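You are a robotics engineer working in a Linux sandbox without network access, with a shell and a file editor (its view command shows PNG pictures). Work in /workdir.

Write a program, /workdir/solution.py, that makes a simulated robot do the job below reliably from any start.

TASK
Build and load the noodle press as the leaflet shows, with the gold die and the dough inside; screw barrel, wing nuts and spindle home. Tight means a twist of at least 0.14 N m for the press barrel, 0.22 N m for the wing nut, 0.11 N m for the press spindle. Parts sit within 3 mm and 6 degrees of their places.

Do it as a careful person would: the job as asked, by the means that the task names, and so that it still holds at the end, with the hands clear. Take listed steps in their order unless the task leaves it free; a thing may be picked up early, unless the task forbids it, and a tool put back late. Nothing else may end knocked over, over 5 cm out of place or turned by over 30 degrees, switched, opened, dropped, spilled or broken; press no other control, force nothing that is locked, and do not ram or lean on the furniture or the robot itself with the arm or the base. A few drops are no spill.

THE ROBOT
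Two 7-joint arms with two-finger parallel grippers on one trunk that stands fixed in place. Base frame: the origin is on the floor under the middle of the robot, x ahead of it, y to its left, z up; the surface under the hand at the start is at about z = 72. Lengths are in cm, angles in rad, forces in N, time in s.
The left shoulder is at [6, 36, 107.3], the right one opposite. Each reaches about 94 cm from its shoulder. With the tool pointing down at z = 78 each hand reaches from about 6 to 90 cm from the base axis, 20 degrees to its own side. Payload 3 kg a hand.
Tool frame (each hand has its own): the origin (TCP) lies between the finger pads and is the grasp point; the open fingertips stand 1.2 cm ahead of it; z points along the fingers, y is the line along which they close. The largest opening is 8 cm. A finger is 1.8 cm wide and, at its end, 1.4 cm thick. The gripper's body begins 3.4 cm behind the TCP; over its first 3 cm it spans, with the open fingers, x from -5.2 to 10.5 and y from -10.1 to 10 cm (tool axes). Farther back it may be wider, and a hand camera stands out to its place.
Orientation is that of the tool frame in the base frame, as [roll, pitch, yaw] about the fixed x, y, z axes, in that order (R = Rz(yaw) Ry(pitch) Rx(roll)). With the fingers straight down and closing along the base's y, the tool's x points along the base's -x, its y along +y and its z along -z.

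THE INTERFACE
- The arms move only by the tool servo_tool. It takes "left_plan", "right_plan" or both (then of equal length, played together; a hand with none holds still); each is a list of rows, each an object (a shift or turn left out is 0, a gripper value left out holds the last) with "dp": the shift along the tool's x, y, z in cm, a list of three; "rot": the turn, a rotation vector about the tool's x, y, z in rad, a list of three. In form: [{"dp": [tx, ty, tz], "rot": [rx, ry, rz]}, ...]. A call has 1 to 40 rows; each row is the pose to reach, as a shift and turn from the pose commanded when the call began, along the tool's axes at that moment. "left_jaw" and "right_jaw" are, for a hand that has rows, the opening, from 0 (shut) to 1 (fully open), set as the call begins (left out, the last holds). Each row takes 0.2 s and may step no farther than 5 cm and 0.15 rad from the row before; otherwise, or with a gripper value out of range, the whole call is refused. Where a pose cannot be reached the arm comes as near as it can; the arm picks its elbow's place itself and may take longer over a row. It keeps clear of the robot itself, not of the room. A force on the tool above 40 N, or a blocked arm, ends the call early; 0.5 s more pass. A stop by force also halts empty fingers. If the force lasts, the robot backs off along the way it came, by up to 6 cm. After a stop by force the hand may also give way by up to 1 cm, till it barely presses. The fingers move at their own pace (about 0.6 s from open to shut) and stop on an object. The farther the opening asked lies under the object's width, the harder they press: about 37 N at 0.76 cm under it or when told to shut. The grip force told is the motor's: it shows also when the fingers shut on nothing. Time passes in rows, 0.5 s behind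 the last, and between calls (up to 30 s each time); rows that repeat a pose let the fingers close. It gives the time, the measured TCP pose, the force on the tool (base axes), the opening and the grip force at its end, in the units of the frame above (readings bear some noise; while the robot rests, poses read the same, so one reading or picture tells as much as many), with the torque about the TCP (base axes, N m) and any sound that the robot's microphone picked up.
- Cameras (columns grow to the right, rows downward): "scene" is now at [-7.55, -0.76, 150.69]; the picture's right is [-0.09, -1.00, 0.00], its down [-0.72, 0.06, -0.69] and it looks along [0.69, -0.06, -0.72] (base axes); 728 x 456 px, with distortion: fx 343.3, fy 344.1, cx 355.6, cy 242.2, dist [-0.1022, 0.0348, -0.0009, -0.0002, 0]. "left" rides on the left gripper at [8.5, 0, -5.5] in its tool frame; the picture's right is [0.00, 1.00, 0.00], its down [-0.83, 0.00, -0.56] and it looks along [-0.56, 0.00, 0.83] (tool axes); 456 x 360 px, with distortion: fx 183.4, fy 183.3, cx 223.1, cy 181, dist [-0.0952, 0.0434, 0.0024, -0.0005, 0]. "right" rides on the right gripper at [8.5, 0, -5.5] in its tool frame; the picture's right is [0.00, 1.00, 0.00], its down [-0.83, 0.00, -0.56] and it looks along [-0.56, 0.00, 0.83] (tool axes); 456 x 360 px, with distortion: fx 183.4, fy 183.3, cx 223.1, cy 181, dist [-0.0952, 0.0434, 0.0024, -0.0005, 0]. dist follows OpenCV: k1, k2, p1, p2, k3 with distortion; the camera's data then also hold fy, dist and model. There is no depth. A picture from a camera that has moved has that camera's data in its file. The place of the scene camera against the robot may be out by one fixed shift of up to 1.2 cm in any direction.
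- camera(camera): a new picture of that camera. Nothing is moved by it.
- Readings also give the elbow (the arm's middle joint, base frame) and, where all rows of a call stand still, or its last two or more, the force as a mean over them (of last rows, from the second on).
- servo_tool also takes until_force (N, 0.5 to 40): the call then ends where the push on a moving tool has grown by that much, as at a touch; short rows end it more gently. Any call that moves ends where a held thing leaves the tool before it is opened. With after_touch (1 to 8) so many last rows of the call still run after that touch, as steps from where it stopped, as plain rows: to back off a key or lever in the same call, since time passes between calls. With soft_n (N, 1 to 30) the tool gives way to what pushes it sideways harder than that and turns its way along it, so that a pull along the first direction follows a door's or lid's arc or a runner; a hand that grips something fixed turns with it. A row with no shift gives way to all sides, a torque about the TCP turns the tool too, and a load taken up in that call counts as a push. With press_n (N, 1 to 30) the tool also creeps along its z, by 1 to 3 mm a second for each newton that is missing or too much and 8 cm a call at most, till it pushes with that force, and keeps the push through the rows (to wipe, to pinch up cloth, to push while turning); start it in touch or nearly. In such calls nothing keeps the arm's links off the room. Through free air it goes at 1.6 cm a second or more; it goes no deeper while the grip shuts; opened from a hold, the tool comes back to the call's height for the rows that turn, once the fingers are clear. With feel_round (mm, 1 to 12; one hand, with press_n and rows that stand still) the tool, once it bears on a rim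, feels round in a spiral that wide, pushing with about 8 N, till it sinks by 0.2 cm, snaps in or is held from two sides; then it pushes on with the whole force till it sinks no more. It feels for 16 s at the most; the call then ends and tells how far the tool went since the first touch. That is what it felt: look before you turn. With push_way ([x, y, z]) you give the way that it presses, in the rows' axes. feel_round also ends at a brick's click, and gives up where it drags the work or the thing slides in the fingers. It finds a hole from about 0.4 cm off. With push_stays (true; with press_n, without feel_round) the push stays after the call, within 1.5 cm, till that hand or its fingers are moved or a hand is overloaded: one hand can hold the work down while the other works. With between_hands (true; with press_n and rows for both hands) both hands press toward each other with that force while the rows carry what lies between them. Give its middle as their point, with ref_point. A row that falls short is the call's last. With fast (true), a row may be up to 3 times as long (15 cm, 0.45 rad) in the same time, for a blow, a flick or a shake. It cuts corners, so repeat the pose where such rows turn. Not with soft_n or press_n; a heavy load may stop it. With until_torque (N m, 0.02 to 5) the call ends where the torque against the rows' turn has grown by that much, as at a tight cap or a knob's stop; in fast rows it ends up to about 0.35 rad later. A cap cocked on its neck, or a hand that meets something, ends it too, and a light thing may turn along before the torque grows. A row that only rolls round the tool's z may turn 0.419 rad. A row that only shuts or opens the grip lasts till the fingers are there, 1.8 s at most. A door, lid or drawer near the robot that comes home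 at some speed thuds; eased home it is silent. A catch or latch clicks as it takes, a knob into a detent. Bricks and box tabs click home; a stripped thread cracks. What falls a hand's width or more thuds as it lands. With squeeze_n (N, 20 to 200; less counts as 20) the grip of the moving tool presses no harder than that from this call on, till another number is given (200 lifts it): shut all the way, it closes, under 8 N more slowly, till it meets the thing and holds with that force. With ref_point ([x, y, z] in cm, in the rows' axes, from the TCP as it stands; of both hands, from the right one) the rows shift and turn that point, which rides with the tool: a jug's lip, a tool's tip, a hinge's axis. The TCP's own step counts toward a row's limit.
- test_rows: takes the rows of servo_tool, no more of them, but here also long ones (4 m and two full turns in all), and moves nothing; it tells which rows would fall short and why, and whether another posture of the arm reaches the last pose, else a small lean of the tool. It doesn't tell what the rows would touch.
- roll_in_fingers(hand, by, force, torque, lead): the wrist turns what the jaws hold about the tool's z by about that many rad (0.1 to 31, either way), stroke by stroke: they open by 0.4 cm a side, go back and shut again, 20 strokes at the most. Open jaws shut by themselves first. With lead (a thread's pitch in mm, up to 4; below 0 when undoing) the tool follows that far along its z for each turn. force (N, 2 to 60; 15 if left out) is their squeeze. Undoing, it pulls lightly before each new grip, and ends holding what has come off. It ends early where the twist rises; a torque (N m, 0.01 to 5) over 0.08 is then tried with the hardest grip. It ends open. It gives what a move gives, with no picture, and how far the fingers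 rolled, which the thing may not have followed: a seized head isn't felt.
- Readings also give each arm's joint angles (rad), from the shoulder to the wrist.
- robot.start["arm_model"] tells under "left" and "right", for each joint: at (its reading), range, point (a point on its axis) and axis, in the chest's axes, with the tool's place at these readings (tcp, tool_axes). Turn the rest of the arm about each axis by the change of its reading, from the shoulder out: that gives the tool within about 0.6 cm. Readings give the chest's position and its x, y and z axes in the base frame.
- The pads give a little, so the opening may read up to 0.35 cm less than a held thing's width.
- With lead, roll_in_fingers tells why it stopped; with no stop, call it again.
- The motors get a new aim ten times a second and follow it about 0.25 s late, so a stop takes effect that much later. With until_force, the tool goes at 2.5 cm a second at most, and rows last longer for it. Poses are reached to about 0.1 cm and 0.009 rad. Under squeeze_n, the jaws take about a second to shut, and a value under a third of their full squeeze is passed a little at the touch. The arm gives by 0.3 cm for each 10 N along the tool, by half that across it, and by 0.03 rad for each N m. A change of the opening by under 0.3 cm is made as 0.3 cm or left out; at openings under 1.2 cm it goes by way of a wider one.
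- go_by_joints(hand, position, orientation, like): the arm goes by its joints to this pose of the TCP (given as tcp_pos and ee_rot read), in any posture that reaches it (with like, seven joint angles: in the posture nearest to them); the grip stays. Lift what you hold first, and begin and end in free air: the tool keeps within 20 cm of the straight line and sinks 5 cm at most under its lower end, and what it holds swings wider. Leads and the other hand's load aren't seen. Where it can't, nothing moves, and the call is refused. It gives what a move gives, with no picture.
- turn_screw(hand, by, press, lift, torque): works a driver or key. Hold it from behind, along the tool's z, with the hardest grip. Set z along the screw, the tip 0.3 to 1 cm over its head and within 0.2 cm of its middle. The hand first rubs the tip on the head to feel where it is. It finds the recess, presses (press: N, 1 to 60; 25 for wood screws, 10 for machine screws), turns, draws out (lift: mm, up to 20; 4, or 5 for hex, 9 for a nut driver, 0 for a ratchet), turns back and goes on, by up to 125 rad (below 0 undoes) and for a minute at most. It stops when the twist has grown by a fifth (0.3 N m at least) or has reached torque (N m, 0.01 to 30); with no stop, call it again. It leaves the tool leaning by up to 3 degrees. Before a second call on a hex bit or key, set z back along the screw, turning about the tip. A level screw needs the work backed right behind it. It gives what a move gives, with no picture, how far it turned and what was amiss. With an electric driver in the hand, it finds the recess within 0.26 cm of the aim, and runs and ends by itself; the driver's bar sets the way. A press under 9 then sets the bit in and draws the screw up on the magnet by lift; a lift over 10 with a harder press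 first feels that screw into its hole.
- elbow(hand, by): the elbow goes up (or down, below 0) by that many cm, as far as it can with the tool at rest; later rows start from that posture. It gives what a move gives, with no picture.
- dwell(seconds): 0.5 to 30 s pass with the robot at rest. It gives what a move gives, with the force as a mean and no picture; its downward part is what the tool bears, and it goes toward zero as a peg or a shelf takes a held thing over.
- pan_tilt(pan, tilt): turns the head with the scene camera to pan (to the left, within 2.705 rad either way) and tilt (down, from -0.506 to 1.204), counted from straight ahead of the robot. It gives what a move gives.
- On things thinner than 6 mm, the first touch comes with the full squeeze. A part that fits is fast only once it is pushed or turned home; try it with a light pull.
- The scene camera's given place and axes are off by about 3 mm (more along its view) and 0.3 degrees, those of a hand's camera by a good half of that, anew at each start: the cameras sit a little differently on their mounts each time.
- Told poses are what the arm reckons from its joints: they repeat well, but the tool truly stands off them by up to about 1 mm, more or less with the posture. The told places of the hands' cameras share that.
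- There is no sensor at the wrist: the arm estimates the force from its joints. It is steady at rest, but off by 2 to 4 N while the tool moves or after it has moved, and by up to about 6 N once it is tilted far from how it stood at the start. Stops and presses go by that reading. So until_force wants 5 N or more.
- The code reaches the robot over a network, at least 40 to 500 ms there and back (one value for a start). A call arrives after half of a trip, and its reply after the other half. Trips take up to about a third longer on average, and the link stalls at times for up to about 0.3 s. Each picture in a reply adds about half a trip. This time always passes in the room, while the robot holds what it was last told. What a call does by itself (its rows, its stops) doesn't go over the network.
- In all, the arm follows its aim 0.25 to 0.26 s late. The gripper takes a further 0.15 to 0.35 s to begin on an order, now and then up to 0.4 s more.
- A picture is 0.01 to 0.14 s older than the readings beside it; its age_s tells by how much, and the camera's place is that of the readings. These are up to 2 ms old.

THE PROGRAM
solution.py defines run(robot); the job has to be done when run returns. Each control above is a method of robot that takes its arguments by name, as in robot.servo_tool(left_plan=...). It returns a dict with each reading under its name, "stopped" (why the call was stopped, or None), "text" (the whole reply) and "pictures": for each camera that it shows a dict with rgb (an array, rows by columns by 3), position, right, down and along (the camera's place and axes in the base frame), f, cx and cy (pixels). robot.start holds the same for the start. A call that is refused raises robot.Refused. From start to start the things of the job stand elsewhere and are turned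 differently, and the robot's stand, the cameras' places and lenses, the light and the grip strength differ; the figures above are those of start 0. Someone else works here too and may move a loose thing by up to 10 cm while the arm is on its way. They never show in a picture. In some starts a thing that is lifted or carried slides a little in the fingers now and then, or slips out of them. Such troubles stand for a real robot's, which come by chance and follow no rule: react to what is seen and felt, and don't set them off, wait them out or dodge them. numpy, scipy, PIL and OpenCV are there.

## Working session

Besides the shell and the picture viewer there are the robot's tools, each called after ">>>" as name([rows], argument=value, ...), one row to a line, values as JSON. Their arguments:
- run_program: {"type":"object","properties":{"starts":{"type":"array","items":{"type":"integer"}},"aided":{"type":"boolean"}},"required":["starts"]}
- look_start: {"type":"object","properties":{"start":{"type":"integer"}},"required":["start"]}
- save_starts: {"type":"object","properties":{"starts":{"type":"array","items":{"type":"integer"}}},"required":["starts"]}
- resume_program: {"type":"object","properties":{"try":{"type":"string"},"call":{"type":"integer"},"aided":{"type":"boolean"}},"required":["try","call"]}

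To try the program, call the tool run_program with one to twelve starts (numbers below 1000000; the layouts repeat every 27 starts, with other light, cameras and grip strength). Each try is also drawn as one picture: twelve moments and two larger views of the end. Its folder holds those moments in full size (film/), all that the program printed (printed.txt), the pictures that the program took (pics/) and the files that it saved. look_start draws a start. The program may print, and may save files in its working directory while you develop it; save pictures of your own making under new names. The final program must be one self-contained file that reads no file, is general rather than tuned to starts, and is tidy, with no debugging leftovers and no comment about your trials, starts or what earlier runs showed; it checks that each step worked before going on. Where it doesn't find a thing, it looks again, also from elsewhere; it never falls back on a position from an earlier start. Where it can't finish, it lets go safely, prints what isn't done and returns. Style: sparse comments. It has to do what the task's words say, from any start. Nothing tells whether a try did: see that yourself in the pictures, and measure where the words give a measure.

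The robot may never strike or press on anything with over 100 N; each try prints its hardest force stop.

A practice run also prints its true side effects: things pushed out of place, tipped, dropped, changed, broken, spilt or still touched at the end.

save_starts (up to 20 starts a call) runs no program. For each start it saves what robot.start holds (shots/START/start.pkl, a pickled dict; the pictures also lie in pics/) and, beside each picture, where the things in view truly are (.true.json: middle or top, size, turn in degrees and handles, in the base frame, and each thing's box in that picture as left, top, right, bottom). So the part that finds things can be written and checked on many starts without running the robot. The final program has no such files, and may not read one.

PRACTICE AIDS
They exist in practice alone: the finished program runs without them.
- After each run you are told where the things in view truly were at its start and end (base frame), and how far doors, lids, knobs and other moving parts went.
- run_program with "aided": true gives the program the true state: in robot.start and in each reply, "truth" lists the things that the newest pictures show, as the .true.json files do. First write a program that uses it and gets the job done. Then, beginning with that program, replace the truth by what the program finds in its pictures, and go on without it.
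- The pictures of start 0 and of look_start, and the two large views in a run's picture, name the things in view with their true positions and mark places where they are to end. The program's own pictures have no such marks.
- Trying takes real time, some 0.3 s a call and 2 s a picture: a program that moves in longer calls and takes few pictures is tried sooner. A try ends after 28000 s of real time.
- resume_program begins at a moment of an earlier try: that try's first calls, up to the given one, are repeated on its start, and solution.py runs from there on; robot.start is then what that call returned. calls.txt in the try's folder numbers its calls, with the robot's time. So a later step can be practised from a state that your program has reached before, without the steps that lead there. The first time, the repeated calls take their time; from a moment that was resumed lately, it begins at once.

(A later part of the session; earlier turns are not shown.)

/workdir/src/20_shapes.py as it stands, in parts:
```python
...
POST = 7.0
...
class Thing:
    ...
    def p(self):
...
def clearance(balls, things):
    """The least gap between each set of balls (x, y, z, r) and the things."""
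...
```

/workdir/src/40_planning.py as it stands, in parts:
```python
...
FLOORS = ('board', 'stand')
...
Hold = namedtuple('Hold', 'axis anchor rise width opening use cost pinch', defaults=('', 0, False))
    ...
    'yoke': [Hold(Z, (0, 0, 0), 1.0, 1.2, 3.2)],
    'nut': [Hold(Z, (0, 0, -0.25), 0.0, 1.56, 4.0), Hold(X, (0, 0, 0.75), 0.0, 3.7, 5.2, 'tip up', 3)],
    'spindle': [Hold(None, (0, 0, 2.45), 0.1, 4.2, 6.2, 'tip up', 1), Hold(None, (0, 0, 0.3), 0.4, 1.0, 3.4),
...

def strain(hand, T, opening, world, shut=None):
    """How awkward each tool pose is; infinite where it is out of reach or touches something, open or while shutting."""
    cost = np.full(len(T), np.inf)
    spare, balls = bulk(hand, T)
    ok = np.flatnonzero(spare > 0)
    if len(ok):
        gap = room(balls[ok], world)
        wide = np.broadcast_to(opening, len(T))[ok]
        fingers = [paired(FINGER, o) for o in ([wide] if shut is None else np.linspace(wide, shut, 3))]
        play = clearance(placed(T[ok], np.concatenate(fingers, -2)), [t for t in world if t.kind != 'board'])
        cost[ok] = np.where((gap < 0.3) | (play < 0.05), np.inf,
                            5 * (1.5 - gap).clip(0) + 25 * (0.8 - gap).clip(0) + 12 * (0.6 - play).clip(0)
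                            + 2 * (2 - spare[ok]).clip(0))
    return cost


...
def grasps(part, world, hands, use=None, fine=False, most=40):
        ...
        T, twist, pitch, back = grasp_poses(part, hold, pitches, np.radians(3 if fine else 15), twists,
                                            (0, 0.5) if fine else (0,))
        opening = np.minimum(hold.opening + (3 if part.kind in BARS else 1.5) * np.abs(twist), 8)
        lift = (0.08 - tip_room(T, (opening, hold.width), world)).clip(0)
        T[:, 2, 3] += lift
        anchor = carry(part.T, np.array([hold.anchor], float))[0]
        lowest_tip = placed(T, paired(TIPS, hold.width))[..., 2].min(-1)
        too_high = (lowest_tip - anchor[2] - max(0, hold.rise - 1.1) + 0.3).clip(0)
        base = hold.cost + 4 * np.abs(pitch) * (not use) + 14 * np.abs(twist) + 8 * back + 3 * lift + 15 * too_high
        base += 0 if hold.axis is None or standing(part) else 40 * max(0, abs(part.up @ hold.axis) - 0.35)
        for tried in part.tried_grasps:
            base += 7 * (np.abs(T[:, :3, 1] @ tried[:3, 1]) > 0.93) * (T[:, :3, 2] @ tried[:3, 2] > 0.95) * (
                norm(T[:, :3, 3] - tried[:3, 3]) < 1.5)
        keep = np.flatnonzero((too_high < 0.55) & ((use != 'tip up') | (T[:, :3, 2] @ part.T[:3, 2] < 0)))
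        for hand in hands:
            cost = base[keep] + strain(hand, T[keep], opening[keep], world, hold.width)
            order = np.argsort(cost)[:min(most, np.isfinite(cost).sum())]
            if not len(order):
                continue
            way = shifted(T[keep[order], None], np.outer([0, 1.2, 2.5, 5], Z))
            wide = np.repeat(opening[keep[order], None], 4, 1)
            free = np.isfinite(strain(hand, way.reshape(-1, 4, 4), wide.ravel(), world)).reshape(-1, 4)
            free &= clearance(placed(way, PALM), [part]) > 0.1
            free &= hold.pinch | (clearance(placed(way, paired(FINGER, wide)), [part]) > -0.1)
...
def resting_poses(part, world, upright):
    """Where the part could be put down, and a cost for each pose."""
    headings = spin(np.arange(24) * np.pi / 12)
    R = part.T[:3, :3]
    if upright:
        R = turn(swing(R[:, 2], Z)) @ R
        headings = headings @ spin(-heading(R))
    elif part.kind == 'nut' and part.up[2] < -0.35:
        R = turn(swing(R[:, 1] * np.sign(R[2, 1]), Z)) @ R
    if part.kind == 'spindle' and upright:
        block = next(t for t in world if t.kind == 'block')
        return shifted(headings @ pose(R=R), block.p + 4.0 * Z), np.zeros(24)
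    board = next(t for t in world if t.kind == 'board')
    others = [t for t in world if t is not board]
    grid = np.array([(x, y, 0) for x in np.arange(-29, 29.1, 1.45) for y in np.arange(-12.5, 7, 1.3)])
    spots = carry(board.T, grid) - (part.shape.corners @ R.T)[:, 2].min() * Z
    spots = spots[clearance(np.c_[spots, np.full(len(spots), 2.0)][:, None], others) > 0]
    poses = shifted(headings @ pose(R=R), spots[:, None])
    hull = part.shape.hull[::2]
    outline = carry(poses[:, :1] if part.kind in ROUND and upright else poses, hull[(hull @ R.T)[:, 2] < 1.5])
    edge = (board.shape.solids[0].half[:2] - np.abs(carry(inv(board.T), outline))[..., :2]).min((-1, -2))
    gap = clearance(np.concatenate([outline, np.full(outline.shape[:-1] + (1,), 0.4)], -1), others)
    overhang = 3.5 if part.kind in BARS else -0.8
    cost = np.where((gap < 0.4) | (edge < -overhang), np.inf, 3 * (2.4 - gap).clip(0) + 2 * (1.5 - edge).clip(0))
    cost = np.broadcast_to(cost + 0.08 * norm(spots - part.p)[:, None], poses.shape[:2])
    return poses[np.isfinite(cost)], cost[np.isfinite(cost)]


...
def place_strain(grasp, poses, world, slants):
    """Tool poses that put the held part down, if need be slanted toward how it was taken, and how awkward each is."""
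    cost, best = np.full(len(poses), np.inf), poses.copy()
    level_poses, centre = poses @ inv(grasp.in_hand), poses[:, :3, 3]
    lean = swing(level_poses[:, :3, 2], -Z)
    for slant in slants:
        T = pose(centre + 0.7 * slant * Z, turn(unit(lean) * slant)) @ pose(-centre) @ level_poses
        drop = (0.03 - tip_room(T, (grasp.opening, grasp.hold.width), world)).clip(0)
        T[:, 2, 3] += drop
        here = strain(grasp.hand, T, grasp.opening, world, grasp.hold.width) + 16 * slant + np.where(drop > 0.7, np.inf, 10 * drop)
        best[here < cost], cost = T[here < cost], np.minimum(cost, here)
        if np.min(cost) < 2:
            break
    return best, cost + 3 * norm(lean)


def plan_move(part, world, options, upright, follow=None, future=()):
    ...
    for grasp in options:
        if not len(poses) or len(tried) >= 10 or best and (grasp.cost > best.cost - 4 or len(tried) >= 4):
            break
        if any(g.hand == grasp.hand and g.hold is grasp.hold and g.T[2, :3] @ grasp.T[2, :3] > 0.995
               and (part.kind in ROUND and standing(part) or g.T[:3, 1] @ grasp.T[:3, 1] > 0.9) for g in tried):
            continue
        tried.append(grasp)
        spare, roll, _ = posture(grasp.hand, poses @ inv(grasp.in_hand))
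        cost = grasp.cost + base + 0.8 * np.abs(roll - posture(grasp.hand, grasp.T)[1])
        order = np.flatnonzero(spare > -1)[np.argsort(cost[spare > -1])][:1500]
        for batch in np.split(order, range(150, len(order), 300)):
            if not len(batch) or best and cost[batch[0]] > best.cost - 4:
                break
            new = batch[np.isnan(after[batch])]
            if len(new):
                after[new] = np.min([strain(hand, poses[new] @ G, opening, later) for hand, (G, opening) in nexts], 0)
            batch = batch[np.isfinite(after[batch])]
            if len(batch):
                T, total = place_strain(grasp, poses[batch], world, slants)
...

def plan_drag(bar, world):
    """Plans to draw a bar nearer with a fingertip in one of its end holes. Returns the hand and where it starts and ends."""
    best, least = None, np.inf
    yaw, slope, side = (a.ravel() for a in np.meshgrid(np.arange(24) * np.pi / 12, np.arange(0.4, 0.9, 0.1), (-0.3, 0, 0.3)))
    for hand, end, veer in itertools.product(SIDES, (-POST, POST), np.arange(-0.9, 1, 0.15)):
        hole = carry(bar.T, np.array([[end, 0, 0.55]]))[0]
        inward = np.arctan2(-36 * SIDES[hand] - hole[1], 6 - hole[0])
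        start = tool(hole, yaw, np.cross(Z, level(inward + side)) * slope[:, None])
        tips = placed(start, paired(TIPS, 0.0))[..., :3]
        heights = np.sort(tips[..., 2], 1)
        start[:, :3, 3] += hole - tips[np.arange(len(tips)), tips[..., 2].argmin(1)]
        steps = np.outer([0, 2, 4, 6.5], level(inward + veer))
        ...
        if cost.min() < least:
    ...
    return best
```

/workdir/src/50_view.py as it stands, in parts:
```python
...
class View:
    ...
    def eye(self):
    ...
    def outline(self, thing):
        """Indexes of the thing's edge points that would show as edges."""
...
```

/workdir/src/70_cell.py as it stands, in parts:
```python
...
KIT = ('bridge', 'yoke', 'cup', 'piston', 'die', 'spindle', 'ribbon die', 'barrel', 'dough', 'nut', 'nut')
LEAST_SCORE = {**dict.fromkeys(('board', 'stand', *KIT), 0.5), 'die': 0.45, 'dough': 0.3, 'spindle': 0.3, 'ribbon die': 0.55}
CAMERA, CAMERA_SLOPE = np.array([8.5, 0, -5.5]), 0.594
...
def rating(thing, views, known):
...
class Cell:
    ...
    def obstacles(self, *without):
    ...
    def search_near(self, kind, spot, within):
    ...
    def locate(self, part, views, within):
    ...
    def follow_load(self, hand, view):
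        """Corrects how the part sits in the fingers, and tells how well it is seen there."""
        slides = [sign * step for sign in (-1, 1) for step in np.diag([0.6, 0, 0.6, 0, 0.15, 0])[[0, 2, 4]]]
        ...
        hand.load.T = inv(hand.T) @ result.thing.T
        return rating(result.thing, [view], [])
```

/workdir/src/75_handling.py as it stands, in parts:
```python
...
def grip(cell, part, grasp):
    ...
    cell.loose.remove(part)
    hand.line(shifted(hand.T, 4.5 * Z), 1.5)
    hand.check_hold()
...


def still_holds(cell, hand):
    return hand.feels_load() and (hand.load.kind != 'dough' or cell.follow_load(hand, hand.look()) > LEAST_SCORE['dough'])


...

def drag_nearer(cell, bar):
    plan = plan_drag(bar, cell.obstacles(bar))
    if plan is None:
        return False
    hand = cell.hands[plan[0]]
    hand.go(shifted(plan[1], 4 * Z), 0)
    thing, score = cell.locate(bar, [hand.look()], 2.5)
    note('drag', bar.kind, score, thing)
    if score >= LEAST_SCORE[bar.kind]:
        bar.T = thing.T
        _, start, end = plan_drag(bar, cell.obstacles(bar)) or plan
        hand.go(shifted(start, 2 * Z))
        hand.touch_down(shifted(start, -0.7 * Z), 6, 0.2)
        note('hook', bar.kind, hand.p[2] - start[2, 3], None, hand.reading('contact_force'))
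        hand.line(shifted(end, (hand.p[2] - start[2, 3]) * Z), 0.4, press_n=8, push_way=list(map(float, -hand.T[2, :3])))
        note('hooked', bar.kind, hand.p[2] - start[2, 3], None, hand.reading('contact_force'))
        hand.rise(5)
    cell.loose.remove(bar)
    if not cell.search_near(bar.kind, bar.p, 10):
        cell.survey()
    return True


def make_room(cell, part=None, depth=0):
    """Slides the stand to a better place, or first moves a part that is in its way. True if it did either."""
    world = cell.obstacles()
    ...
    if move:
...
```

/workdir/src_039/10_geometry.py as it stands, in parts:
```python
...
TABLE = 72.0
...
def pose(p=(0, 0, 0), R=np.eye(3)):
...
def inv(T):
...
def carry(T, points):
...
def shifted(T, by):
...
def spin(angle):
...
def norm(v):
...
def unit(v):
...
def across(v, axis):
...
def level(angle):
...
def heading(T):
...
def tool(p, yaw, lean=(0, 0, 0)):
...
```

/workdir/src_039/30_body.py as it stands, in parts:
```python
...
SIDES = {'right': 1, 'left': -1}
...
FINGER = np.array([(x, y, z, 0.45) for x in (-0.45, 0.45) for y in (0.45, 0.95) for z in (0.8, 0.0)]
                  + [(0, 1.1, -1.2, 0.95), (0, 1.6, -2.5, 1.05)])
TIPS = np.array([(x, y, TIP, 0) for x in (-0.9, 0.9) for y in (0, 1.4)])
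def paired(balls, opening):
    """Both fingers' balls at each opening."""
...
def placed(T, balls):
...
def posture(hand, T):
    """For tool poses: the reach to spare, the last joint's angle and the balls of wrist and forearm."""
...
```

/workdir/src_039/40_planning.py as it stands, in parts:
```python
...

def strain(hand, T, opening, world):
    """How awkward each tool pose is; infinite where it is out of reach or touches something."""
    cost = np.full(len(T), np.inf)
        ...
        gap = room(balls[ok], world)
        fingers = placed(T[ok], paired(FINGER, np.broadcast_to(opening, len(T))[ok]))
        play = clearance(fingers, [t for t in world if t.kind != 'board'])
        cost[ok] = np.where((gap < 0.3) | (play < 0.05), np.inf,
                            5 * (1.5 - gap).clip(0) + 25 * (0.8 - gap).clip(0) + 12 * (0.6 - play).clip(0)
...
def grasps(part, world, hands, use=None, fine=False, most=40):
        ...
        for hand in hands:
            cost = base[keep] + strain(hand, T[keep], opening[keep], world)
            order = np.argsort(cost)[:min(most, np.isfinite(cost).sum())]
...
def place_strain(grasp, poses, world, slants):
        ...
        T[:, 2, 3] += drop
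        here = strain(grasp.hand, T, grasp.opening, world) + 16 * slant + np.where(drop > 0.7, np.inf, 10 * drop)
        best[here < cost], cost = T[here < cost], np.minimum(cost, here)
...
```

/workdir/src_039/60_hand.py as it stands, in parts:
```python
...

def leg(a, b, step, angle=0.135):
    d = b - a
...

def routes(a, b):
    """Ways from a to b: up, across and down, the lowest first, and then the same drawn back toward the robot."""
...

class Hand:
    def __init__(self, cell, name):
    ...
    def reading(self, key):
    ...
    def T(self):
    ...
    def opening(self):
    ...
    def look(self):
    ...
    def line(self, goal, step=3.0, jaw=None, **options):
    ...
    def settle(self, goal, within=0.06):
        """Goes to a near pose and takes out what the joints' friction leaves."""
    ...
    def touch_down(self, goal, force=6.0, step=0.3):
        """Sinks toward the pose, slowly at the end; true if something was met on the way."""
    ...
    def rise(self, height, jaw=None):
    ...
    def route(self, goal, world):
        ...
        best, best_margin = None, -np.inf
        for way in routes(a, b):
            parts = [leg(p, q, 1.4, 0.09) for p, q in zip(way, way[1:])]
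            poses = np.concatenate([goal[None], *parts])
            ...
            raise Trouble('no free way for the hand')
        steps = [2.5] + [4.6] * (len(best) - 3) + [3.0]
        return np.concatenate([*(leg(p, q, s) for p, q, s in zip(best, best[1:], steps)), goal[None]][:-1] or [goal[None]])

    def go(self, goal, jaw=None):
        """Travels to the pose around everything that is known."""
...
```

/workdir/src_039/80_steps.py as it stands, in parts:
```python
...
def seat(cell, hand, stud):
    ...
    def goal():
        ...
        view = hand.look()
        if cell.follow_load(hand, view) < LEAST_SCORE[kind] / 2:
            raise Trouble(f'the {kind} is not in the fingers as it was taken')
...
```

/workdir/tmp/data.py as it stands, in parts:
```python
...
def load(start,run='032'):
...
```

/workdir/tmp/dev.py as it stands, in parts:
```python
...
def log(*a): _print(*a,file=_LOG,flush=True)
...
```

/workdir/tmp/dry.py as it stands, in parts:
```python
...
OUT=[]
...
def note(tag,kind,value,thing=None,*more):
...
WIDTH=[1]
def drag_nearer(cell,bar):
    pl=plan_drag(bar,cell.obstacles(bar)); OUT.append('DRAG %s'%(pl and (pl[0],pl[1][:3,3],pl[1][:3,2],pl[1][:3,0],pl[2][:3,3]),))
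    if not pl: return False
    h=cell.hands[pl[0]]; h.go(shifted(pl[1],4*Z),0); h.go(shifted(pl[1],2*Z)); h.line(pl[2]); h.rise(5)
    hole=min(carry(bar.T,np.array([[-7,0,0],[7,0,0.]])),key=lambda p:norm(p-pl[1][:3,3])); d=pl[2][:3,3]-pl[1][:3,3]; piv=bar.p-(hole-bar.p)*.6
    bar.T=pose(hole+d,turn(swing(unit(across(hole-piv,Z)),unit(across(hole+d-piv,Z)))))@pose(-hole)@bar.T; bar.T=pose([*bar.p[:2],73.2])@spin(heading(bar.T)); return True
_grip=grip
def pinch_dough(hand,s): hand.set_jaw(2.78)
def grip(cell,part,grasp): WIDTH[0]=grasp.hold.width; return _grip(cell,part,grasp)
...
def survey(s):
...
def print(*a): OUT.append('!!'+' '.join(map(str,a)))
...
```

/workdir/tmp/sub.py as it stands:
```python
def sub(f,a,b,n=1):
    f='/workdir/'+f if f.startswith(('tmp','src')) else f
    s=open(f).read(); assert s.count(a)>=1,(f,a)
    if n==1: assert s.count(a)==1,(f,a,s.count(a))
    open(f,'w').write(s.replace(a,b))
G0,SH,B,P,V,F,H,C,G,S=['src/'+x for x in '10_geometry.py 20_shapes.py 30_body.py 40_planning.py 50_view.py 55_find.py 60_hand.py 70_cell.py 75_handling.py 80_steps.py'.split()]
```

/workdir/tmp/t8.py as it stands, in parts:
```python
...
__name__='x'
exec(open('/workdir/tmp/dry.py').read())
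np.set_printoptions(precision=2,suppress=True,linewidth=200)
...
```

```bash
cd /workdir && cp src_039/40_planning.py src/40_planning.py && cat > tmp/e1.py <<'EOF'
exec(open('/workdir/tmp/sub.py').read())
sub(P,'''def strain(hand, T, opening, world):
    """How awkward each tool pose is; infinite where it is out of reach or touches something."""''',
'''def strain(hand, T, opening, world, shut=None):
    """How awkward each tool pose is; infinite where it is out of reach or touches something, open or while shutting."""''')
sub(P,'''        fingers = placed(T[ok], paired(FINGER, np.broadcast_to(opening, len(T))[ok]))
        play = clearance(fingers, [t for t in world if t.kind != 'board'])
''','''        wide = np.broadcast_to(opening, len(T))[ok]
        fingers = [paired(FINGER, o) for o in ([wide] if shut is None else np.linspace(wide, shut, 3))]
        play = clearance(placed(T[ok], np.concatenate(fingers, -2)), [t for t in world if t.kind != 'board'])
''')
sub(P,"cost = base[keep] + strain(hand, T[keep], opening[keep], world)","cost = base[keep] + strain(hand, T[keep], opening[keep], world, hold.width)")
sub(P,"here = strain(grasp.hand, T, grasp.opening, world) +","here = strain(grasp.hand, T, grasp.opening, world, grasp.hold.width) +")
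s=open(P).read(); i=s.index('\ndef plan_drag')
s=s[:i]+'''def drag_path(hand, hole, board):
    """The shifts that draw a hole toward the hand's shoulder; from behind the board they first go round its end."""
    along, behind, _ = carry(inv(board.T), hole[None])[0]
    half, path = board.shape.solids[0].half, np.zeros((1, 3))
    if behind > half[1] - 1 and abs(along) < half[0] + 12:
        corner = [SIDES[hand] * (half[0] + 14) - along, max(0, half[1] + 1.9 - behind), 0]
        path = np.linspace(0, board.T[:3, :3] @ corner, 12)
    return np.vstack([path, path[-1] + np.outer([2, 4, 6, 8], unit(across([6, -36 * SIDES[hand], 0] - hole - path[-1], Z)))])


def plan_drag(bar, world):
    """Plans to draw a bar nearer with a fingertip in one of its end holes. Returns the hand and the tool's poses."""
    best, least = None, np.inf
    board = next(t for t in world if t.kind == 'board')
    yaw, slope, side = (a.ravel() for a in np.meshgrid(np.arange(24) * np.pi / 12, np.arange(0.4, 0.9, 0.1), (-0.3, 0, 0.3)))
    for hand, hole in itertools.product(SIDES, carry(bar.T, np.array([[-POST, 0, 0.55], [POST, 0, 0.55]]))):
        path = drag_path(hand, hole, board)
        inward = np.arctan2(-36 * SIDES[hand] - hole[1], 6 - hole[0])
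        start = tool(hole, yaw, np.cross(Z, level(inward + side)) * slope[:, None])
        tips = placed(start, paired(TIPS, 0.0))[..., :3]
        heights = np.sort(tips[..., 2], 1)
        start[:, :3, 3] += hole - tips[np.arange(len(tips)), tips[..., 2].argmin(1)]
        cost = sum(strain(hand, shifted(start, step), 0.0, world) for step in (*path, 4 * Z)) / len(path)
        cost += 10 * (0.7 - heights[:, 1] + heights[:, 0]).clip(0) + 3 * slope + 0.1 * norm(path[-1]) + (path[1] @ (bar.p - hole) > 0) * 9
        cost += 30 * (0.3 - clearance(np.c_[hole + path, np.full(len(path), 1.9)], [t for t in world if t is not board])).clip(0)
        if cost.min() < least:
            best, least = (hand, shifted(start[cost.argmin()], path)), cost.min()
    return best
'''
open(P,'w').write(s)
s=open(G).read(); i=s.index('def drag_nearer'); j=s.index('def make_room')
s=s[:i]+'''def drag_nearer(cell, bar):
    plan = plan_drag(bar, cell.obstacles(bar))
    if plan is None:
        return False
    hand, path = cell.hands[plan[0]], plan[1]
    hand.go(shifted(path[0], 4 * Z), 0)
    thing, score = cell.locate(bar, [hand.look()], 2.5)
    note('drag', bar.kind, score, thing)
    if score >= LEAST_SCORE[bar.kind]:
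        holes = [min(carry(t.T, np.array([[-POST, 0, 0.55], [POST, 0, 0.55]])), key=lambda p: norm(p - path[0, :3, 3])) for t in (bar, thing)]
        path = shifted(path, holes[1] - holes[0])
        hand.settle(shifted(path[0], 2 * Z), 0.1)
        hand.touch_down(shifted(path[0], -0.7 * Z), 6, 0.2)
        note('hook', bar.kind, hand.p[2] - path[0, 2, 3], None, hand.reading('contact_force'))
        for step in np.diff(path[:, :3, 3], axis=0):
            hand.line(shifted(hand.T, step), 0.5, press_n=7, push_way=list(map(float, -hand.T[2, :3])))
            note('hooked', bar.kind, hand.p[2] - path[0, 2, 3], None, hand.p, hand.reading('contact_force'))
        hand.rise(5)
    cell.loose.remove(bar)
    if not cell.search_near(bar.kind, hand.p, 15):
        cell.survey()
    return True


'''+s[j:]
open(G,'w').write(s)
s=open('tmp/dry.py').read(); i=s.index('def drag_nearer'); j=s.index('_grip=grip')
s=s[:i]+'''def drag_nearer(cell,bar):
    pl=plan_drag(bar,cell.obstacles(bar)); OUT.append('DRAG %s'%(pl and (pl[0],pl[1][0,:3,3],pl[1][0,:3,2],pl[1][-5,:3,3],pl[1][-1,:3,3]),))
    if not pl: return False
    h=cell.hands[pl[0]]; h.go(shifted(pl[1][0],4*Z),0); h.line(pl[1][0]); h.play(pl[1]); h.rise(5)
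    hole=min(carry(bar.T,np.array([[-7,0,0],[7,0,0.]])),key=lambda p:norm(p-pl[1][0,:3,3])); piv=bar.p-(hole-bar.p)*.6
    for d in np.diff(pl[1][:,:3,3],axis=0): hole=hole+d; piv=hole+unit(across(piv-hole,Z))*11.2
    c=hole+(piv-hole)*7/11.2; bar.T=pose([*c[:2],72.6])@spin(np.arctan2(*(hole-piv)[1::-1])); OUT.append('%s %.0f'%(bar.p,np.degrees(heading(bar.T)))); return True
'''+s[j:]
open('tmp/dry.py','w').write(s)
EOF
python3 tmp/e1.py; diff src_039/40_planning.py src/40_planning.py | head -5; OMP_NUM_THREADS=1 python3 tmp/dry.py 8
```

```text
72,73c72,73
< def strain(hand, T, opening, world):
<     """How awkward each tool pose is; infinite where it is out of reach or touches something."""
---
> def strain(hand, T, opening, world, shut=None):
8 y0 2 off [-1.3 -2. ] -6deg 695s cpu 12s nut(70,1):r15>(62,1) SHIFT[-2. -2.] cup(70,-26):r1 bridge(82,24):l0 die(73,22):l1 barrel(61,-25):r2 [2.3] dough(85,-36):r3 piston(62,-12):r2 DRAG ('left', array([91. , 19.8, 74.3]), array([ 0.6,  0.1, -0.8]), array([91. , 47.1, 74.3]), array([83.1, 46. , 74.3])) [86.8 41.2 72.6] 128 yoke(87,41):l8>(64,12) yoke(64,12):r0 nut(62,2):l0 [5.2] nut(75,-16):r24>(65,-4) nut(66,-4):r0 [5.2] spindle(85,-15):r12>(73,-24) spindle(75,-26):r4>(82,-24) spindle(82,-24):r0 [5.3] !!The press is built and loaded.
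```

```bash
cd /workdir && grep -n "FLOORS" src/*.py; sed -n 1,12p src/40_planning.py; sed -n 44,60p src/40_planning.py
```

```text
src/50_view.py:150:            for solid in shape.solids[thing.kind in FLOORS:]:
src/50_view.py:152:            if thing.kind in FLOORS:
# ---------------------------------------------------------------- choosing grasps and resting places

FIXED = ('board', 'rails', 'block', 'leaflet', 'stand')
ROUND = ('cup', 'die', 'barrel', 'dough', 'piston', 'spindle')
BARS = ('bridge', 'yoke')
STAND_LEEWAY = 4.3
STAND_CREEP = 0.13  # how far the stand may turn along when the barrel is tightened
SEAT_HEIGHT = {'cup': 2.8, 'bridge': 7.4, 'die': 8.1, 'barrel': 10.5, 'dough': 10.2, 'piston': 13.3, 'yoke': 16.2,
               'nut': 17.85, 'spindle': 18.0}

# axis: the part's axis along which the fingers close (None: across a round part); rise: the TCP above the anchor
Hold = namedtuple('Hold', 'axis anchor rise width opening use cost pinch', defaults=('', 0, False))

def floor_height(points, world):
    """The height of the table, board or stand base under each point."""
    height = np.full(points.shape[:-1], TABLE)
    for thing in world:
        if thing.kind in ('board', 'stand'):
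            plate = thing.shape.solids[0]
            local = carry(plate.to_local @ inv(thing.T), points)
            top = carry(thing.T, plate.corners)[:, 2].max()
            height = np.where((np.abs(local[..., :2]) < plate.half[:2] + 0.1).all(-1), np.maximum(height, top), height)
    return height


def tip_room(T, openings, world):
    tips = np.concatenate([placed(T, paired(TIPS, o))[..., :3] for o in openings], -2)
    return (tips[..., 2] - floor_height(tips, world)).min(-1)
```

```bash
cd /workdir && cat > tmp/e2.py <<'EOF'
exec(open('/workdir/tmp/sub.py').read())
sub(P,"BARS = ('bridge', 'yoke')\n","BARS = ('bridge', 'yoke')\nFLOORS = ('board', 'stand')\n")
sub(P,"if thing.kind in ('board', 'stand'):","if thing.kind in FLOORS:")
EOF
python3 tmp/e2.py; python3 - <<'EOF'
import glob,re,collections,numpy as np
D=collections.defaultdict(list);S=[]
for f in glob.glob('/workdir/runs/03[6-9]_start*/log.txt'):
    for l in open(f):
        w=l.split()
        if len(w)>5 and w[3]=='held':
            try: D[w[4]].append((float(w[5]),float(w[-1]),f.split('/')[3],w[1]))
            except: pass
for k,v in D.items():
    v=[x for x in v]
    s=sorted(v,key=lambda x:x[0]+x[1]); print(k,len(v),[(a,b,c[1:],d) for a,b,c,d in s[:6]],'median',np.median([x[0] for x in v]),np.median([x[1] for x in v]))
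EOF
```

```text
cup 24 [(0.51, 0.81, '39_start8', '#68'), (0.52, 0.84, '39_start8', '#66'), (0.52, 0.88, '39_start4', '#159'), (0.53, 0.88, '39_start4', '#157'), (0.57, 0.88, '39_start2', '#61'), (0.5, 0.95, '39_start16', '#45')] median 0.55 0.94
bridge 20 [(0.7, 0.86, '36_start17', '#73'), (0.69, 0.87, '36_start16', '#59'), (0.7, 0.88, '39_start17', '#100'), (0.72, 0.87, '39_start16', '#76'), (0.68, 0.92, '39_start2', '#77'), (0.7, 0.92, '36_start2', '#77')] median 0.71 0.97
die 21 [(0.56, 0.47, '36_start11', '#107'), (0.57, 0.53, '39_start8', '#116'), (0.59, 0.53, '36_start4', '#189'), (0.62, 0.53, '36_start8', '#98'), (0.6, 0.57, '36_start2', '#112'), (0.63, 0.58, '39_start2', '#110')] median 0.6 0.68
barrel 20 [(0.62, 0.68, '39_start25', '#83'), (0.63, 0.73, '39_start16', '#122'), (0.62, 0.74, '36_start17', '#107'), (0.58, 0.78, '36_start16', '#96'), (0.59, 0.78, '36_start10', '#118'), (0.59, 0.78, '39_start11', '#127')] median 0.62 0.78
dough 67 [(0.16, -0.25, '39_start17', '#200'), (0.19, -0.22, '39_start17', '#199'), (0.09, -0.12, '36_start4', '#328'), (0.09, -0.12, '36_start4', '#342'), (0.1, -0.13, '36_start4', '#388'), (0.1, -0.12, '36_start4', '#343')] median 0.53 0.38
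piston 30 [(0.46, 0.79, '39_start16', '#297'), (0.41, 0.85, '36_start16', '#176'), (0.5, 0.79, '36_start11', '#187'), (0.46, 0.86, '36_start8', '#195'), (0.53, 0.8, '39_start11', '#225'), (0.49, 0.87, '39_start8', '#212')] median 0.55 0.91
yoke 20 [(0.77, 0.85, '39_start10', '#254'), (0.81, 0.83, '39_start25', '#245'), (0.78, 0.87, '36_start33', '#242'), (0.78, 0.88, '39_start33', '#194'), (0.78, 0.88, '39_start17', '#279'), (0.79, 0.87, '36_start16', '#209')] median 0.81 0.95
nut 30 [(0.23, 0.58, '36_start10', '#262'), (0.35, 0.59, '39_start2', '#362'), (0.51, 0.59, '39_start4', '#333'), (0.43, 0.68, '39_start33', '#303'), (0.48, 0.71, '39_start11', '#380'), (0.56, 0.68, '36_start2', '#293')] median 0.66 0.755
spindle 22 [(0.33, 0.66, '36_start11', '#422'), (0.41, 0.64, '39_start17', '#498'), (0.38, 0.68, '39_start2', '#446'), (0.39, 0.67, '36_start2', '#439'), (0.38, 0.69, '39_start33', '#396'), (0.38, 0.69, '39_start11', '#462')] median 0.46499999999999997 0.68
```

```bash
cd /workdir && cat > tmp/e3.py <<'EOF'
exec(open('/workdir/tmp/sub.py').read())
def cut(f,a,b,new):
    s=open(f).read(); i=s.index(a); j=s.index(b,i) if b else len(s); open(f,'w').write(s[:i]+new+s[j:])
# frail hold
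sub(P,"Hold = namedtuple('Hold', 'axis anchor rise width opening use cost pinch', defaults=('', 0, False))",
"# pinch: one finger goes into the part; frail: the part is only wedged, and not to be carried far\nHold = namedtuple('Hold', 'axis anchor rise width opening use cost pinch frail', defaults=('', 0, False, False))")
sub(P,"Hold(X, (0, 0, 0.75), 0.0, 3.7, 5.2, 'tip up', 3)]","Hold(X, (0, 0, 0.75), 0.0, 3.7, 5.2, 'tip up', 3, frail=True)]")
sub(P,"base = hold.cost + 4 * np.abs(pitch) * (not use) + 14","base = hold.cost + (4 * np.abs(pitch) + 6 * hold.frail) * (not use) + 14")
sub(P,"""        cost = grasp.cost + base + 0.8 * np.abs(roll - posture(grasp.hand, grasp.T)[1])
""","""        cost = grasp.cost + base + 0.8 * np.abs(roll - posture(grasp.hand, grasp.T)[1])
        cost += grasp.hold.frail * (2.5 if upright else 0.3) * (norm(poses[:, :3, 3] - part.p) - 1.5).clip(0)
""")
sub(P,"""    gap = clearance(np.concatenate([outline, np.full(outline.shape[:-1] + (1,), 0.4)], -1), others)
""","""    gap = clearance(np.concatenate([outline, np.full(outline.shape[:-1] + (1,), 2.4)], -1), others) + 2
""")
sub(P,"""    cost = np.where((gap < 0.4) | (edge < -overhang), np.inf, 3 * (2.4 - gap).clip(0) + 2 * (1.5 - edge).clip(0))
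""","""    cost = np.where((gap < 0.4) | (edge < -overhang), np.inf,
                    3 * (2.4 - gap).clip(0) + 0.4 * (5 - gap) + 2 * (1.5 - edge).clip(0) + 0.3 * (4 - edge).clip(0))
""")
# routes
cut(H,'def routes(a, b)','class Hand','''def routes(a, b, loaded):
    """Ways from a to b: up, across and down, the lowest first. A load may go by a lane along the front."""
    far = norm((a - b)[:2]) > 6
    low = max(min(a[2], b[2]), 0 if loaded else 82) if far else max(a[2], b[2])
    tops = [(np.r_[a[:2], max(a[2], h), a[3:]], np.r_[b[:2], max(b[2], h), b[3:]], h)
            for h in [low] + [h for h in (78, 80, 84, 88, 92, 95, 98, 101, 105) if h > low + 1]]
    lanes = [[(x, y) for y in ys] for x in (67, 62) for ys in ([a[1]], [b[1]], [a[1], b[1]]) if loaded and far]
    for lane, (start, end, height) in itertools.product([[], *lanes], tops):
        lengths = np.cumsum(norm(np.diff([a[:2], *lane, b[:2]], axis=0)))
        in_passing = np.hypot(lengths[-1], end[2] - start[2]) / 4.6 * 0.11 + 0.15
        extra = np.eye(7)[6] * (b - a - np.clip(b - a, -in_passing, in_passing))
        for first, last in [(start + extra, end), (start, end - extra)] * int(abs(extra[6]) > 0.3) + [(start, end)]:
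            corners = [np.r_[xy, height, (first + (last - first) * s / lengths[-1])[3:]] for xy, s in zip(lane, lengths)]
            yield [a, start, first, *corners, last, end, b]
    for start, end, _ in tops:
        yield [a, start, np.r_[min(60, a[0], b[0]), (start + end)[1:3] / 2, 0, 0, 0, (a[6] + b[6]) / 2], end, b]


def hazard(way, world):
    """How bad it would be if the load fell on this way: from high up, among things or near the edge of the reach."""
    p = np.vstack([np.linspace(a[:3], b[:3], row_count(a, b, 4.6) + 1) for a, b in zip(way, way[1:]) if norm(b - a) > 0.01] + [way[0][:3]])
    below = np.c_[p[:, :2], np.tile([TABLE + 1, 3.5], (len(p), 1))]
    awkward = (clearance(below[:, None], [t for t in world if t.kind != 'board']) < 0) | (abs(p[:, 0] - 72) > 13)
    return (p[:, 2] - TABLE + 3) @ (1 + 2 * awkward)


''')
cut(H,'def leg(a, b','def routes','''def row_count(a, b, step, angle=0.135):
    d = b - a
    turning = (norm(d[3:]) + 0.15 * min(norm(d[3:6]), abs(d[6]))) / (2.9 if norm(d[:6]) < 1e-9 else 1)
    return int(np.ceil(max(norm(d[:3]) / step, turning / angle) - 1e-9))


def leg(a, b, step, angle=0.135):
    rows = np.linspace(a, b, row_count(a, b, step, angle) + 1)[1:]
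    return tool(rows[:, :3], rows[:, 6], rows[:, 3:6]) if len(rows) else np.zeros((0, 4, 4))


''')
sub(H,'''        for way in routes(a, b):
''','''        ways = routes(a, b, self.load is not None)
        for way in sorted(ways, key=lambda w: hazard(w, world)) if self.load else ways:
''')
sub(H,'''        steps = [2.5] + [4.6] * (len(best) - 3) + [3.0]
        return np.concatenate([*(leg(p, q, s) for p, q, s in zip(best, best[1:], steps)), goal[None]][:-1] or [goal[None]])
''','''        steps = [2.5] + [4.0 if self.load else 4.6] * (len(best) - 3) + [3.0]
        legs = [rows for rows in map(leg, best, best[1:], steps) if len(rows)] or [goal[None]]
        if self.load:  # a repeated row keeps the arm from cutting the corner
            legs = [np.concatenate([rows, rows[-1:]]) for rows in legs[:-1]] + legs[-1:]
        return np.concatenate(legs)
''')
sub(G,"hand.line(shifted(hand.T, 4.5 * Z), 1.5)","hand.line(shifted(hand.T, (4.5 if part.kind == 'dough' else 3) * Z), 1.5)")
sub(G,"cell.follow_load(hand, hand.look()) > LEAST_SCORE['dough'])","cell.follow_load(hand, hand.look()))")
sub(S,"if cell.follow_load(hand, view) < LEAST_SCORE[kind] / 2:","if not cell.follow_load(hand, view):")
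sub(C,"Corrects how the part sits in the fingers, and tells how well it is seen there.","Corrects how the part sits in the fingers. False if it is not to be seen there.")
sub(C,"        return rating(result.thing, [view], [])\n","        return result.share + rating(result.thing, [view], []) > (0.4 if hand.load.kind == 'dough' else 0.65)\n")
sub(C,"'die': 0.45, 'dough': 0.3,","'die': 0.45, 'nut': 0.42, 'dough': 0.3,")
EOF
python3 tmp/e3.py; cat >> tmp/dry.py <<'EOF'
EOF
python3 - <<'EOF'
exec(open('/workdir/tmp/sub.py').read())
sub('tmp/dry.py',"_grip=grip\n","""_routes=routes; _route=Hand.route; import os
def route(s,goal,world):
    t0=time.time(); r=_route(s,goal,world)
    if s.load and os.environ.get('R') and len(r)>4:
        p=np.vstack([s.p,r[:,:3,3]]); c=[0]+[i for i in range(1,len(p)) if norm(p[i]-p[i-1])<1e-6 and (i==1 or norm(p[i-1]-p[i-2])>1e-6)]+[len(p)-1]
        OUT.append('\\n    <%s n%d %.1fs>'%(' '.join('%.0f,%.0f,%.0f'%tuple(p[i]) for i in c),len(r),time.time()-t0))
    return r
Hand.route=route
_grip=grip
""")
EOF
R=1 OMP_NUM_THREADS=1 python3 tmp/dry.py 19 25
```

```text
19 y0 -3 off [-2.4 -0.2] -13deg 731s cpu 22s SHIFT[-4. -0.] nut(87,-12):r20>(68,-30) 
    <86,-12,77 86,-12,88 68,-30,88 68,-30,76 n18 0.2s> cup(82,-24):r1 
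    <82,-24,78 82,-24,92 60,-13,92 75,-3,92 75,-3,79 n26 0.3s> bridge(82,18):l0 
    <80,18,78 80,18,92 60,8,93 73,-3,94 n19 0.2s> die(67,-1):r4>(63,1) die(63,1):r1 
    <63,1,77 63,1,92 75,-3,92 75,-3,84 n15 0.1s> barrel(80,-39):r2 
    <80,-39,80 80,-39,88 62,-39,88 62,-3,88 75,-3,88 n25 0.1s> [2.3] dough(70,-43):r0 
    <70,-43,79 70,-43,95 75,-3,95 75,-3,90 n21 0.2s> piston(65,-8):r5 
    <65,-8,79 65,-8,88 60,-5,90 75,-3,91 n12 0.1s> yoke(73,18):l0 
    <73,18,78 73,18,88 60,8,91 75,-3,94 n16 0.2s> nut(90,12):l24>(62,13) 
    <90,12,77 90,12,88 60,13,88 62,13,88 62,13,76 n32 0.8s> nut(62,13):l13>(63,13) 
    <61,13,77 63,13,77 63,13,77 n15 0.0s> nut(63,13):l0 
    <63,13,77 63,13,88 62,13,88 77,4,95 n19 0.2s> [5.2] nut(68,-31):r16>(68,-31) 
    <69,-31,77 68,-31,77 68,-31,77 n14 0.0s> nut(68,-31):r0 
    <68,-31,77 68,-31,88 74,-10,95 n17 0.2s> [5.2] spindle(63,-17):r1>(66,-19) 
    <63,-17,78 63,-17,78 66,-19,78 66,-19,77 n7 0.0s> spindle(66,-19):r4>(82,-29) 
    <65,-21,78 65,-21,80 62,-21,80 82,-29,83 n18 0.2s> spindle(82,-29):r0 
    <83,-29,82 83,-29,95 75,-3,97 n27 0.6s> [5.2] !!The press is built and loaded.
25 y0 -3 off [0. 0.] 0deg 741s cpu 14s nut(73,-16):r20>(65,-14) cup(62,-28):r1 
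    <62,-28,78 62,-28,88 60,-16,88 78,-3,88 78,-3,79 n21 0.2s> bridge(82,18):l0 
    <80,18,78 80,18,95 75,-3,95 75,-3,94 n16 0.3s> die(65,16):r6 
    <65,16,77 65,16,88 62,-3,88 78,-3,88 78,-3,84 n19 0.2s> barrel(72,-28):r2 
    <72,-28,81 72,-28,88 62,-3,88 78,-3,88 n16 0.2s> [2.2] dough(72,-39):r14>(72,-29) 
    <72,-38,78 72,-29,77 n11 0.1s> dough(72,-29):r0 
    <72,-29,79 72,-29,84 60,-16,87 78,-3,90 n15 0.1s> piston(88,-36):r4>(72,-29) 
    <88,-37,78 67,-37,78 72,-29,78 n10 0.1s> piston(72,-29):r2 
    <72,-29,79 72,-29,88 60,-16,90 78,-3,91 n17 0.2s> yoke(63,19):l13>(62,-3) 
    <61,20,78 62,-3,78 62,-3,77 n13 0.3s> yoke(62,-6):r0 
    <62,-6,77 62,-6,92 78,-3,94 n12 0.2s> nut(64,6):r3>(63,4) 
    <63,7,77 63,7,77 63,4,77 63,4,76 n8 0.0s> nut(63,4):l13>(62,5) 
    <62,4,77 62,5,77 62,5,77 n15 0.0s> nut(62,4):l0 
    <62,4,77 62,4,92 78,4,95 n16 0.3s> [5.3] nut(66,-13):r20>(63,-14) 
    <65,-14,77 63,-14,77 63,-14,77 n13 0.0s> nut(63,-13):r0 
    <63,-13,77 63,-13,92 78,-10,95 n17 0.5s> [5.3] spindle(82,-16):r2>(69,-21) spindle(70,-19):r4>(82,-29) 
    <69,-21,78 69,-21,80 62,-21,80 82,-29,83 n18 0.2s> spindle(82,-29):r0 
    <82,-29,82 82,-29,95 67,-29,95 67,-3,95 78,-3,97 n34 0.7s> [5.2] !!The press is built and loaded.
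```

```bash
cd /workdir && python3 - <<'EOF'
exec(open('/workdir/tmp/sub.py').read())
sub(H,'''    lanes = [[(x, y) for y in ys] for x in (67, 62) for ys in ([a[1]], [b[1]], [a[1], b[1]]) if loaded and far]
    for lane, (start, end, height) in itertools.product([[], *lanes], tops):
''','''    lanes = [[(x, y) for y in ys] for x in (67, 62) for ys in ([a[1]], [b[1]], [a[1], b[1]])]
    lanes += [[(x, a[1] + dy) for x in xs] for dy in (-14, -7, 7, 14) for xs in ([a[0]], [a[0], 64]) if a[0] > 70 and b[2] < 85]
    for lane, (start, end, height) in itertools.product([[]] + lanes * (loaded and bool(far)), tops):
''')
sub(H,"A load may go by a lane along the front.","A load may go round by the front or the side.")
EOF
R=1 OMP_NUM_THREADS=1 python3 tmp/dry.py 19 21 1 | grep -B1 ",7[0-9] n" | grep -v "^--" | cut -c1-170
```

```text
19 y0 -3 off [-2.4 -0.2] -13deg 728s cpu 21s SHIFT[-4. -0.] nut(87,-12):r20>(68,-30) 
    <86,-12,77 86,-12,80 86,-19,80 68,-30,80 68,-30,76 n15 0.2s> cup(82,-24):r1 
    <82,-24,78 82,-24,92 82,-10,92 75,-3,92 75,-3,79 n21 0.6s> bridge(82,18):l0 
    <73,18,78 73,18,88 60,8,91 75,-3,94 n16 0.3s> nut(90,12):l24>(62,13) 
    <90,12,77 90,12,78 90,26,78 64,26,78 62,13,78 62,13,76 n25 1.2s> nut(62,13):l13>(63,13) 
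    <61,13,77 63,13,77 63,13,77 n15 0.1s> nut(63,13):l0 
    <63,13,77 63,13,88 62,13,88 77,4,95 n19 0.4s> [5.2] nut(68,-31):r16>(68,-31) 
    <69,-31,77 68,-31,77 68,-31,77 n14 0.0s> nut(68,-31):r0 
    <68,-31,77 68,-31,88 74,-10,95 n17 0.3s> [5.2] spindle(63,-17):r1>(66,-19) 
    <63,-17,78 63,-17,78 66,-19,78 66,-19,77 n7 0.1s> spindle(66,-19):r4>(82,-29) 
21 y0 -3 off [-0.8 -3.9] 10deg 831s cpu 51s cup(79,-18):r2>(70,-28) SHIFT[-2. -7.] spindle(87,-7):r13>(64,-0) 
    <87,-7,78 87,-7,92 67,-7,92 64,-0,92 64,-0,77 n21 0.5s> SHIFT[0. 3.] cup(70,-28):r1 
    <70,-28,78 70,-28,92 62,-28,92 77,-7,92 77,-7,79 n23 0.3s> bridge(82,18):l22>(66,-23) 
    <82,18,78 82,18,84 62,18,84 66,-23,84 66,-23,76 n25 1.4s> bridge(66,-23):r0 
    <67,-14,80 67,-14,88 60,-11,89 77,-7,90 n14 0.2s> piston(89,-33):r7>(74,-25) 
    <90,-33,78 90,-40,78 64,-40,78 74,-25,78 n16 0.2s> piston(74,-25):r2 
    <73,-25,79 73,-25,88 62,-25,88 77,-7,91 n15 0.2s> yoke(73,18):l11>(66,13) 
    <73,18,78 60,16,78 66,13,78 66,13,76 n10 0.3s> yoke(66,13):r0 
    <66,13,77 66,13,92 62,13,92 77,-7,94 n22 0.6s> nut(64,8):l8>(63,13) nut(63,13):r16>(63,13) 
    <63,12,77 63,13,77 63,13,77 n18 0.0s> nut(63,13):r0 
    <63,13,77 63,13,88 76,-0,95 n21 0.4s> [5.2] nut(63,-15):r5>(63,-23) nut(63,-23):r16>(63,-24) 
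    <64,-23,77 64,-23,77 63,-24,77 63,-24,77 n15 0.0s> nut(63,-23):r0 
1 y0 -3 off [-1.  -2.9] 8deg 783s cpu 12s SHIFT[-2. -3.] nut(89,6):l25>(63,2) 
    <88,7,77 88,7,80 88,21,80 63,2,80 63,2,76 n31 0.7s> cup(59,-30):r1 
    <59,-30,78 59,-30,88 59,-18,88 76,-6,88 76,-6,79 n20 0.2s> bridge(82,18):l9>(64,-20) 
    <82,18,78 82,18,80 62,18,80 62,-20,80 64,-20,80 64,-20,76 n23 0.5s> bridge(64,-20):r0 
    <59,-8,79 59,-8,88 59,-7,90 76,-6,91 n12 0.2s> yoke(64,18):l4>(68,9) 
    <64,17,78 64,17,78 62,9,76 68,9,76 n8 0.2s> yoke(68,9):r0 
    <68,9,77 68,9,95 76,-6,95 76,-6,94 n20 0.6s> nut(68,-8):r7>(63,-8) 
    <68,-8,77 63,-8,77 63,-8,76 n8 0.0s> nut(63,-7):r18>(63,-9) 
    <63,-7,77 63,-9,77 63,-9,77 n15 0.0s> nut(63,-9):r2 
    <63,-9,77 63,-9,92 76,1,95 n19 0.2s> [5.3] nut(63,1):l14>(63,2) 
    <62,1,77 63,2,77 63,2,77 n15 0.0s> nut(63,1):r0 
```

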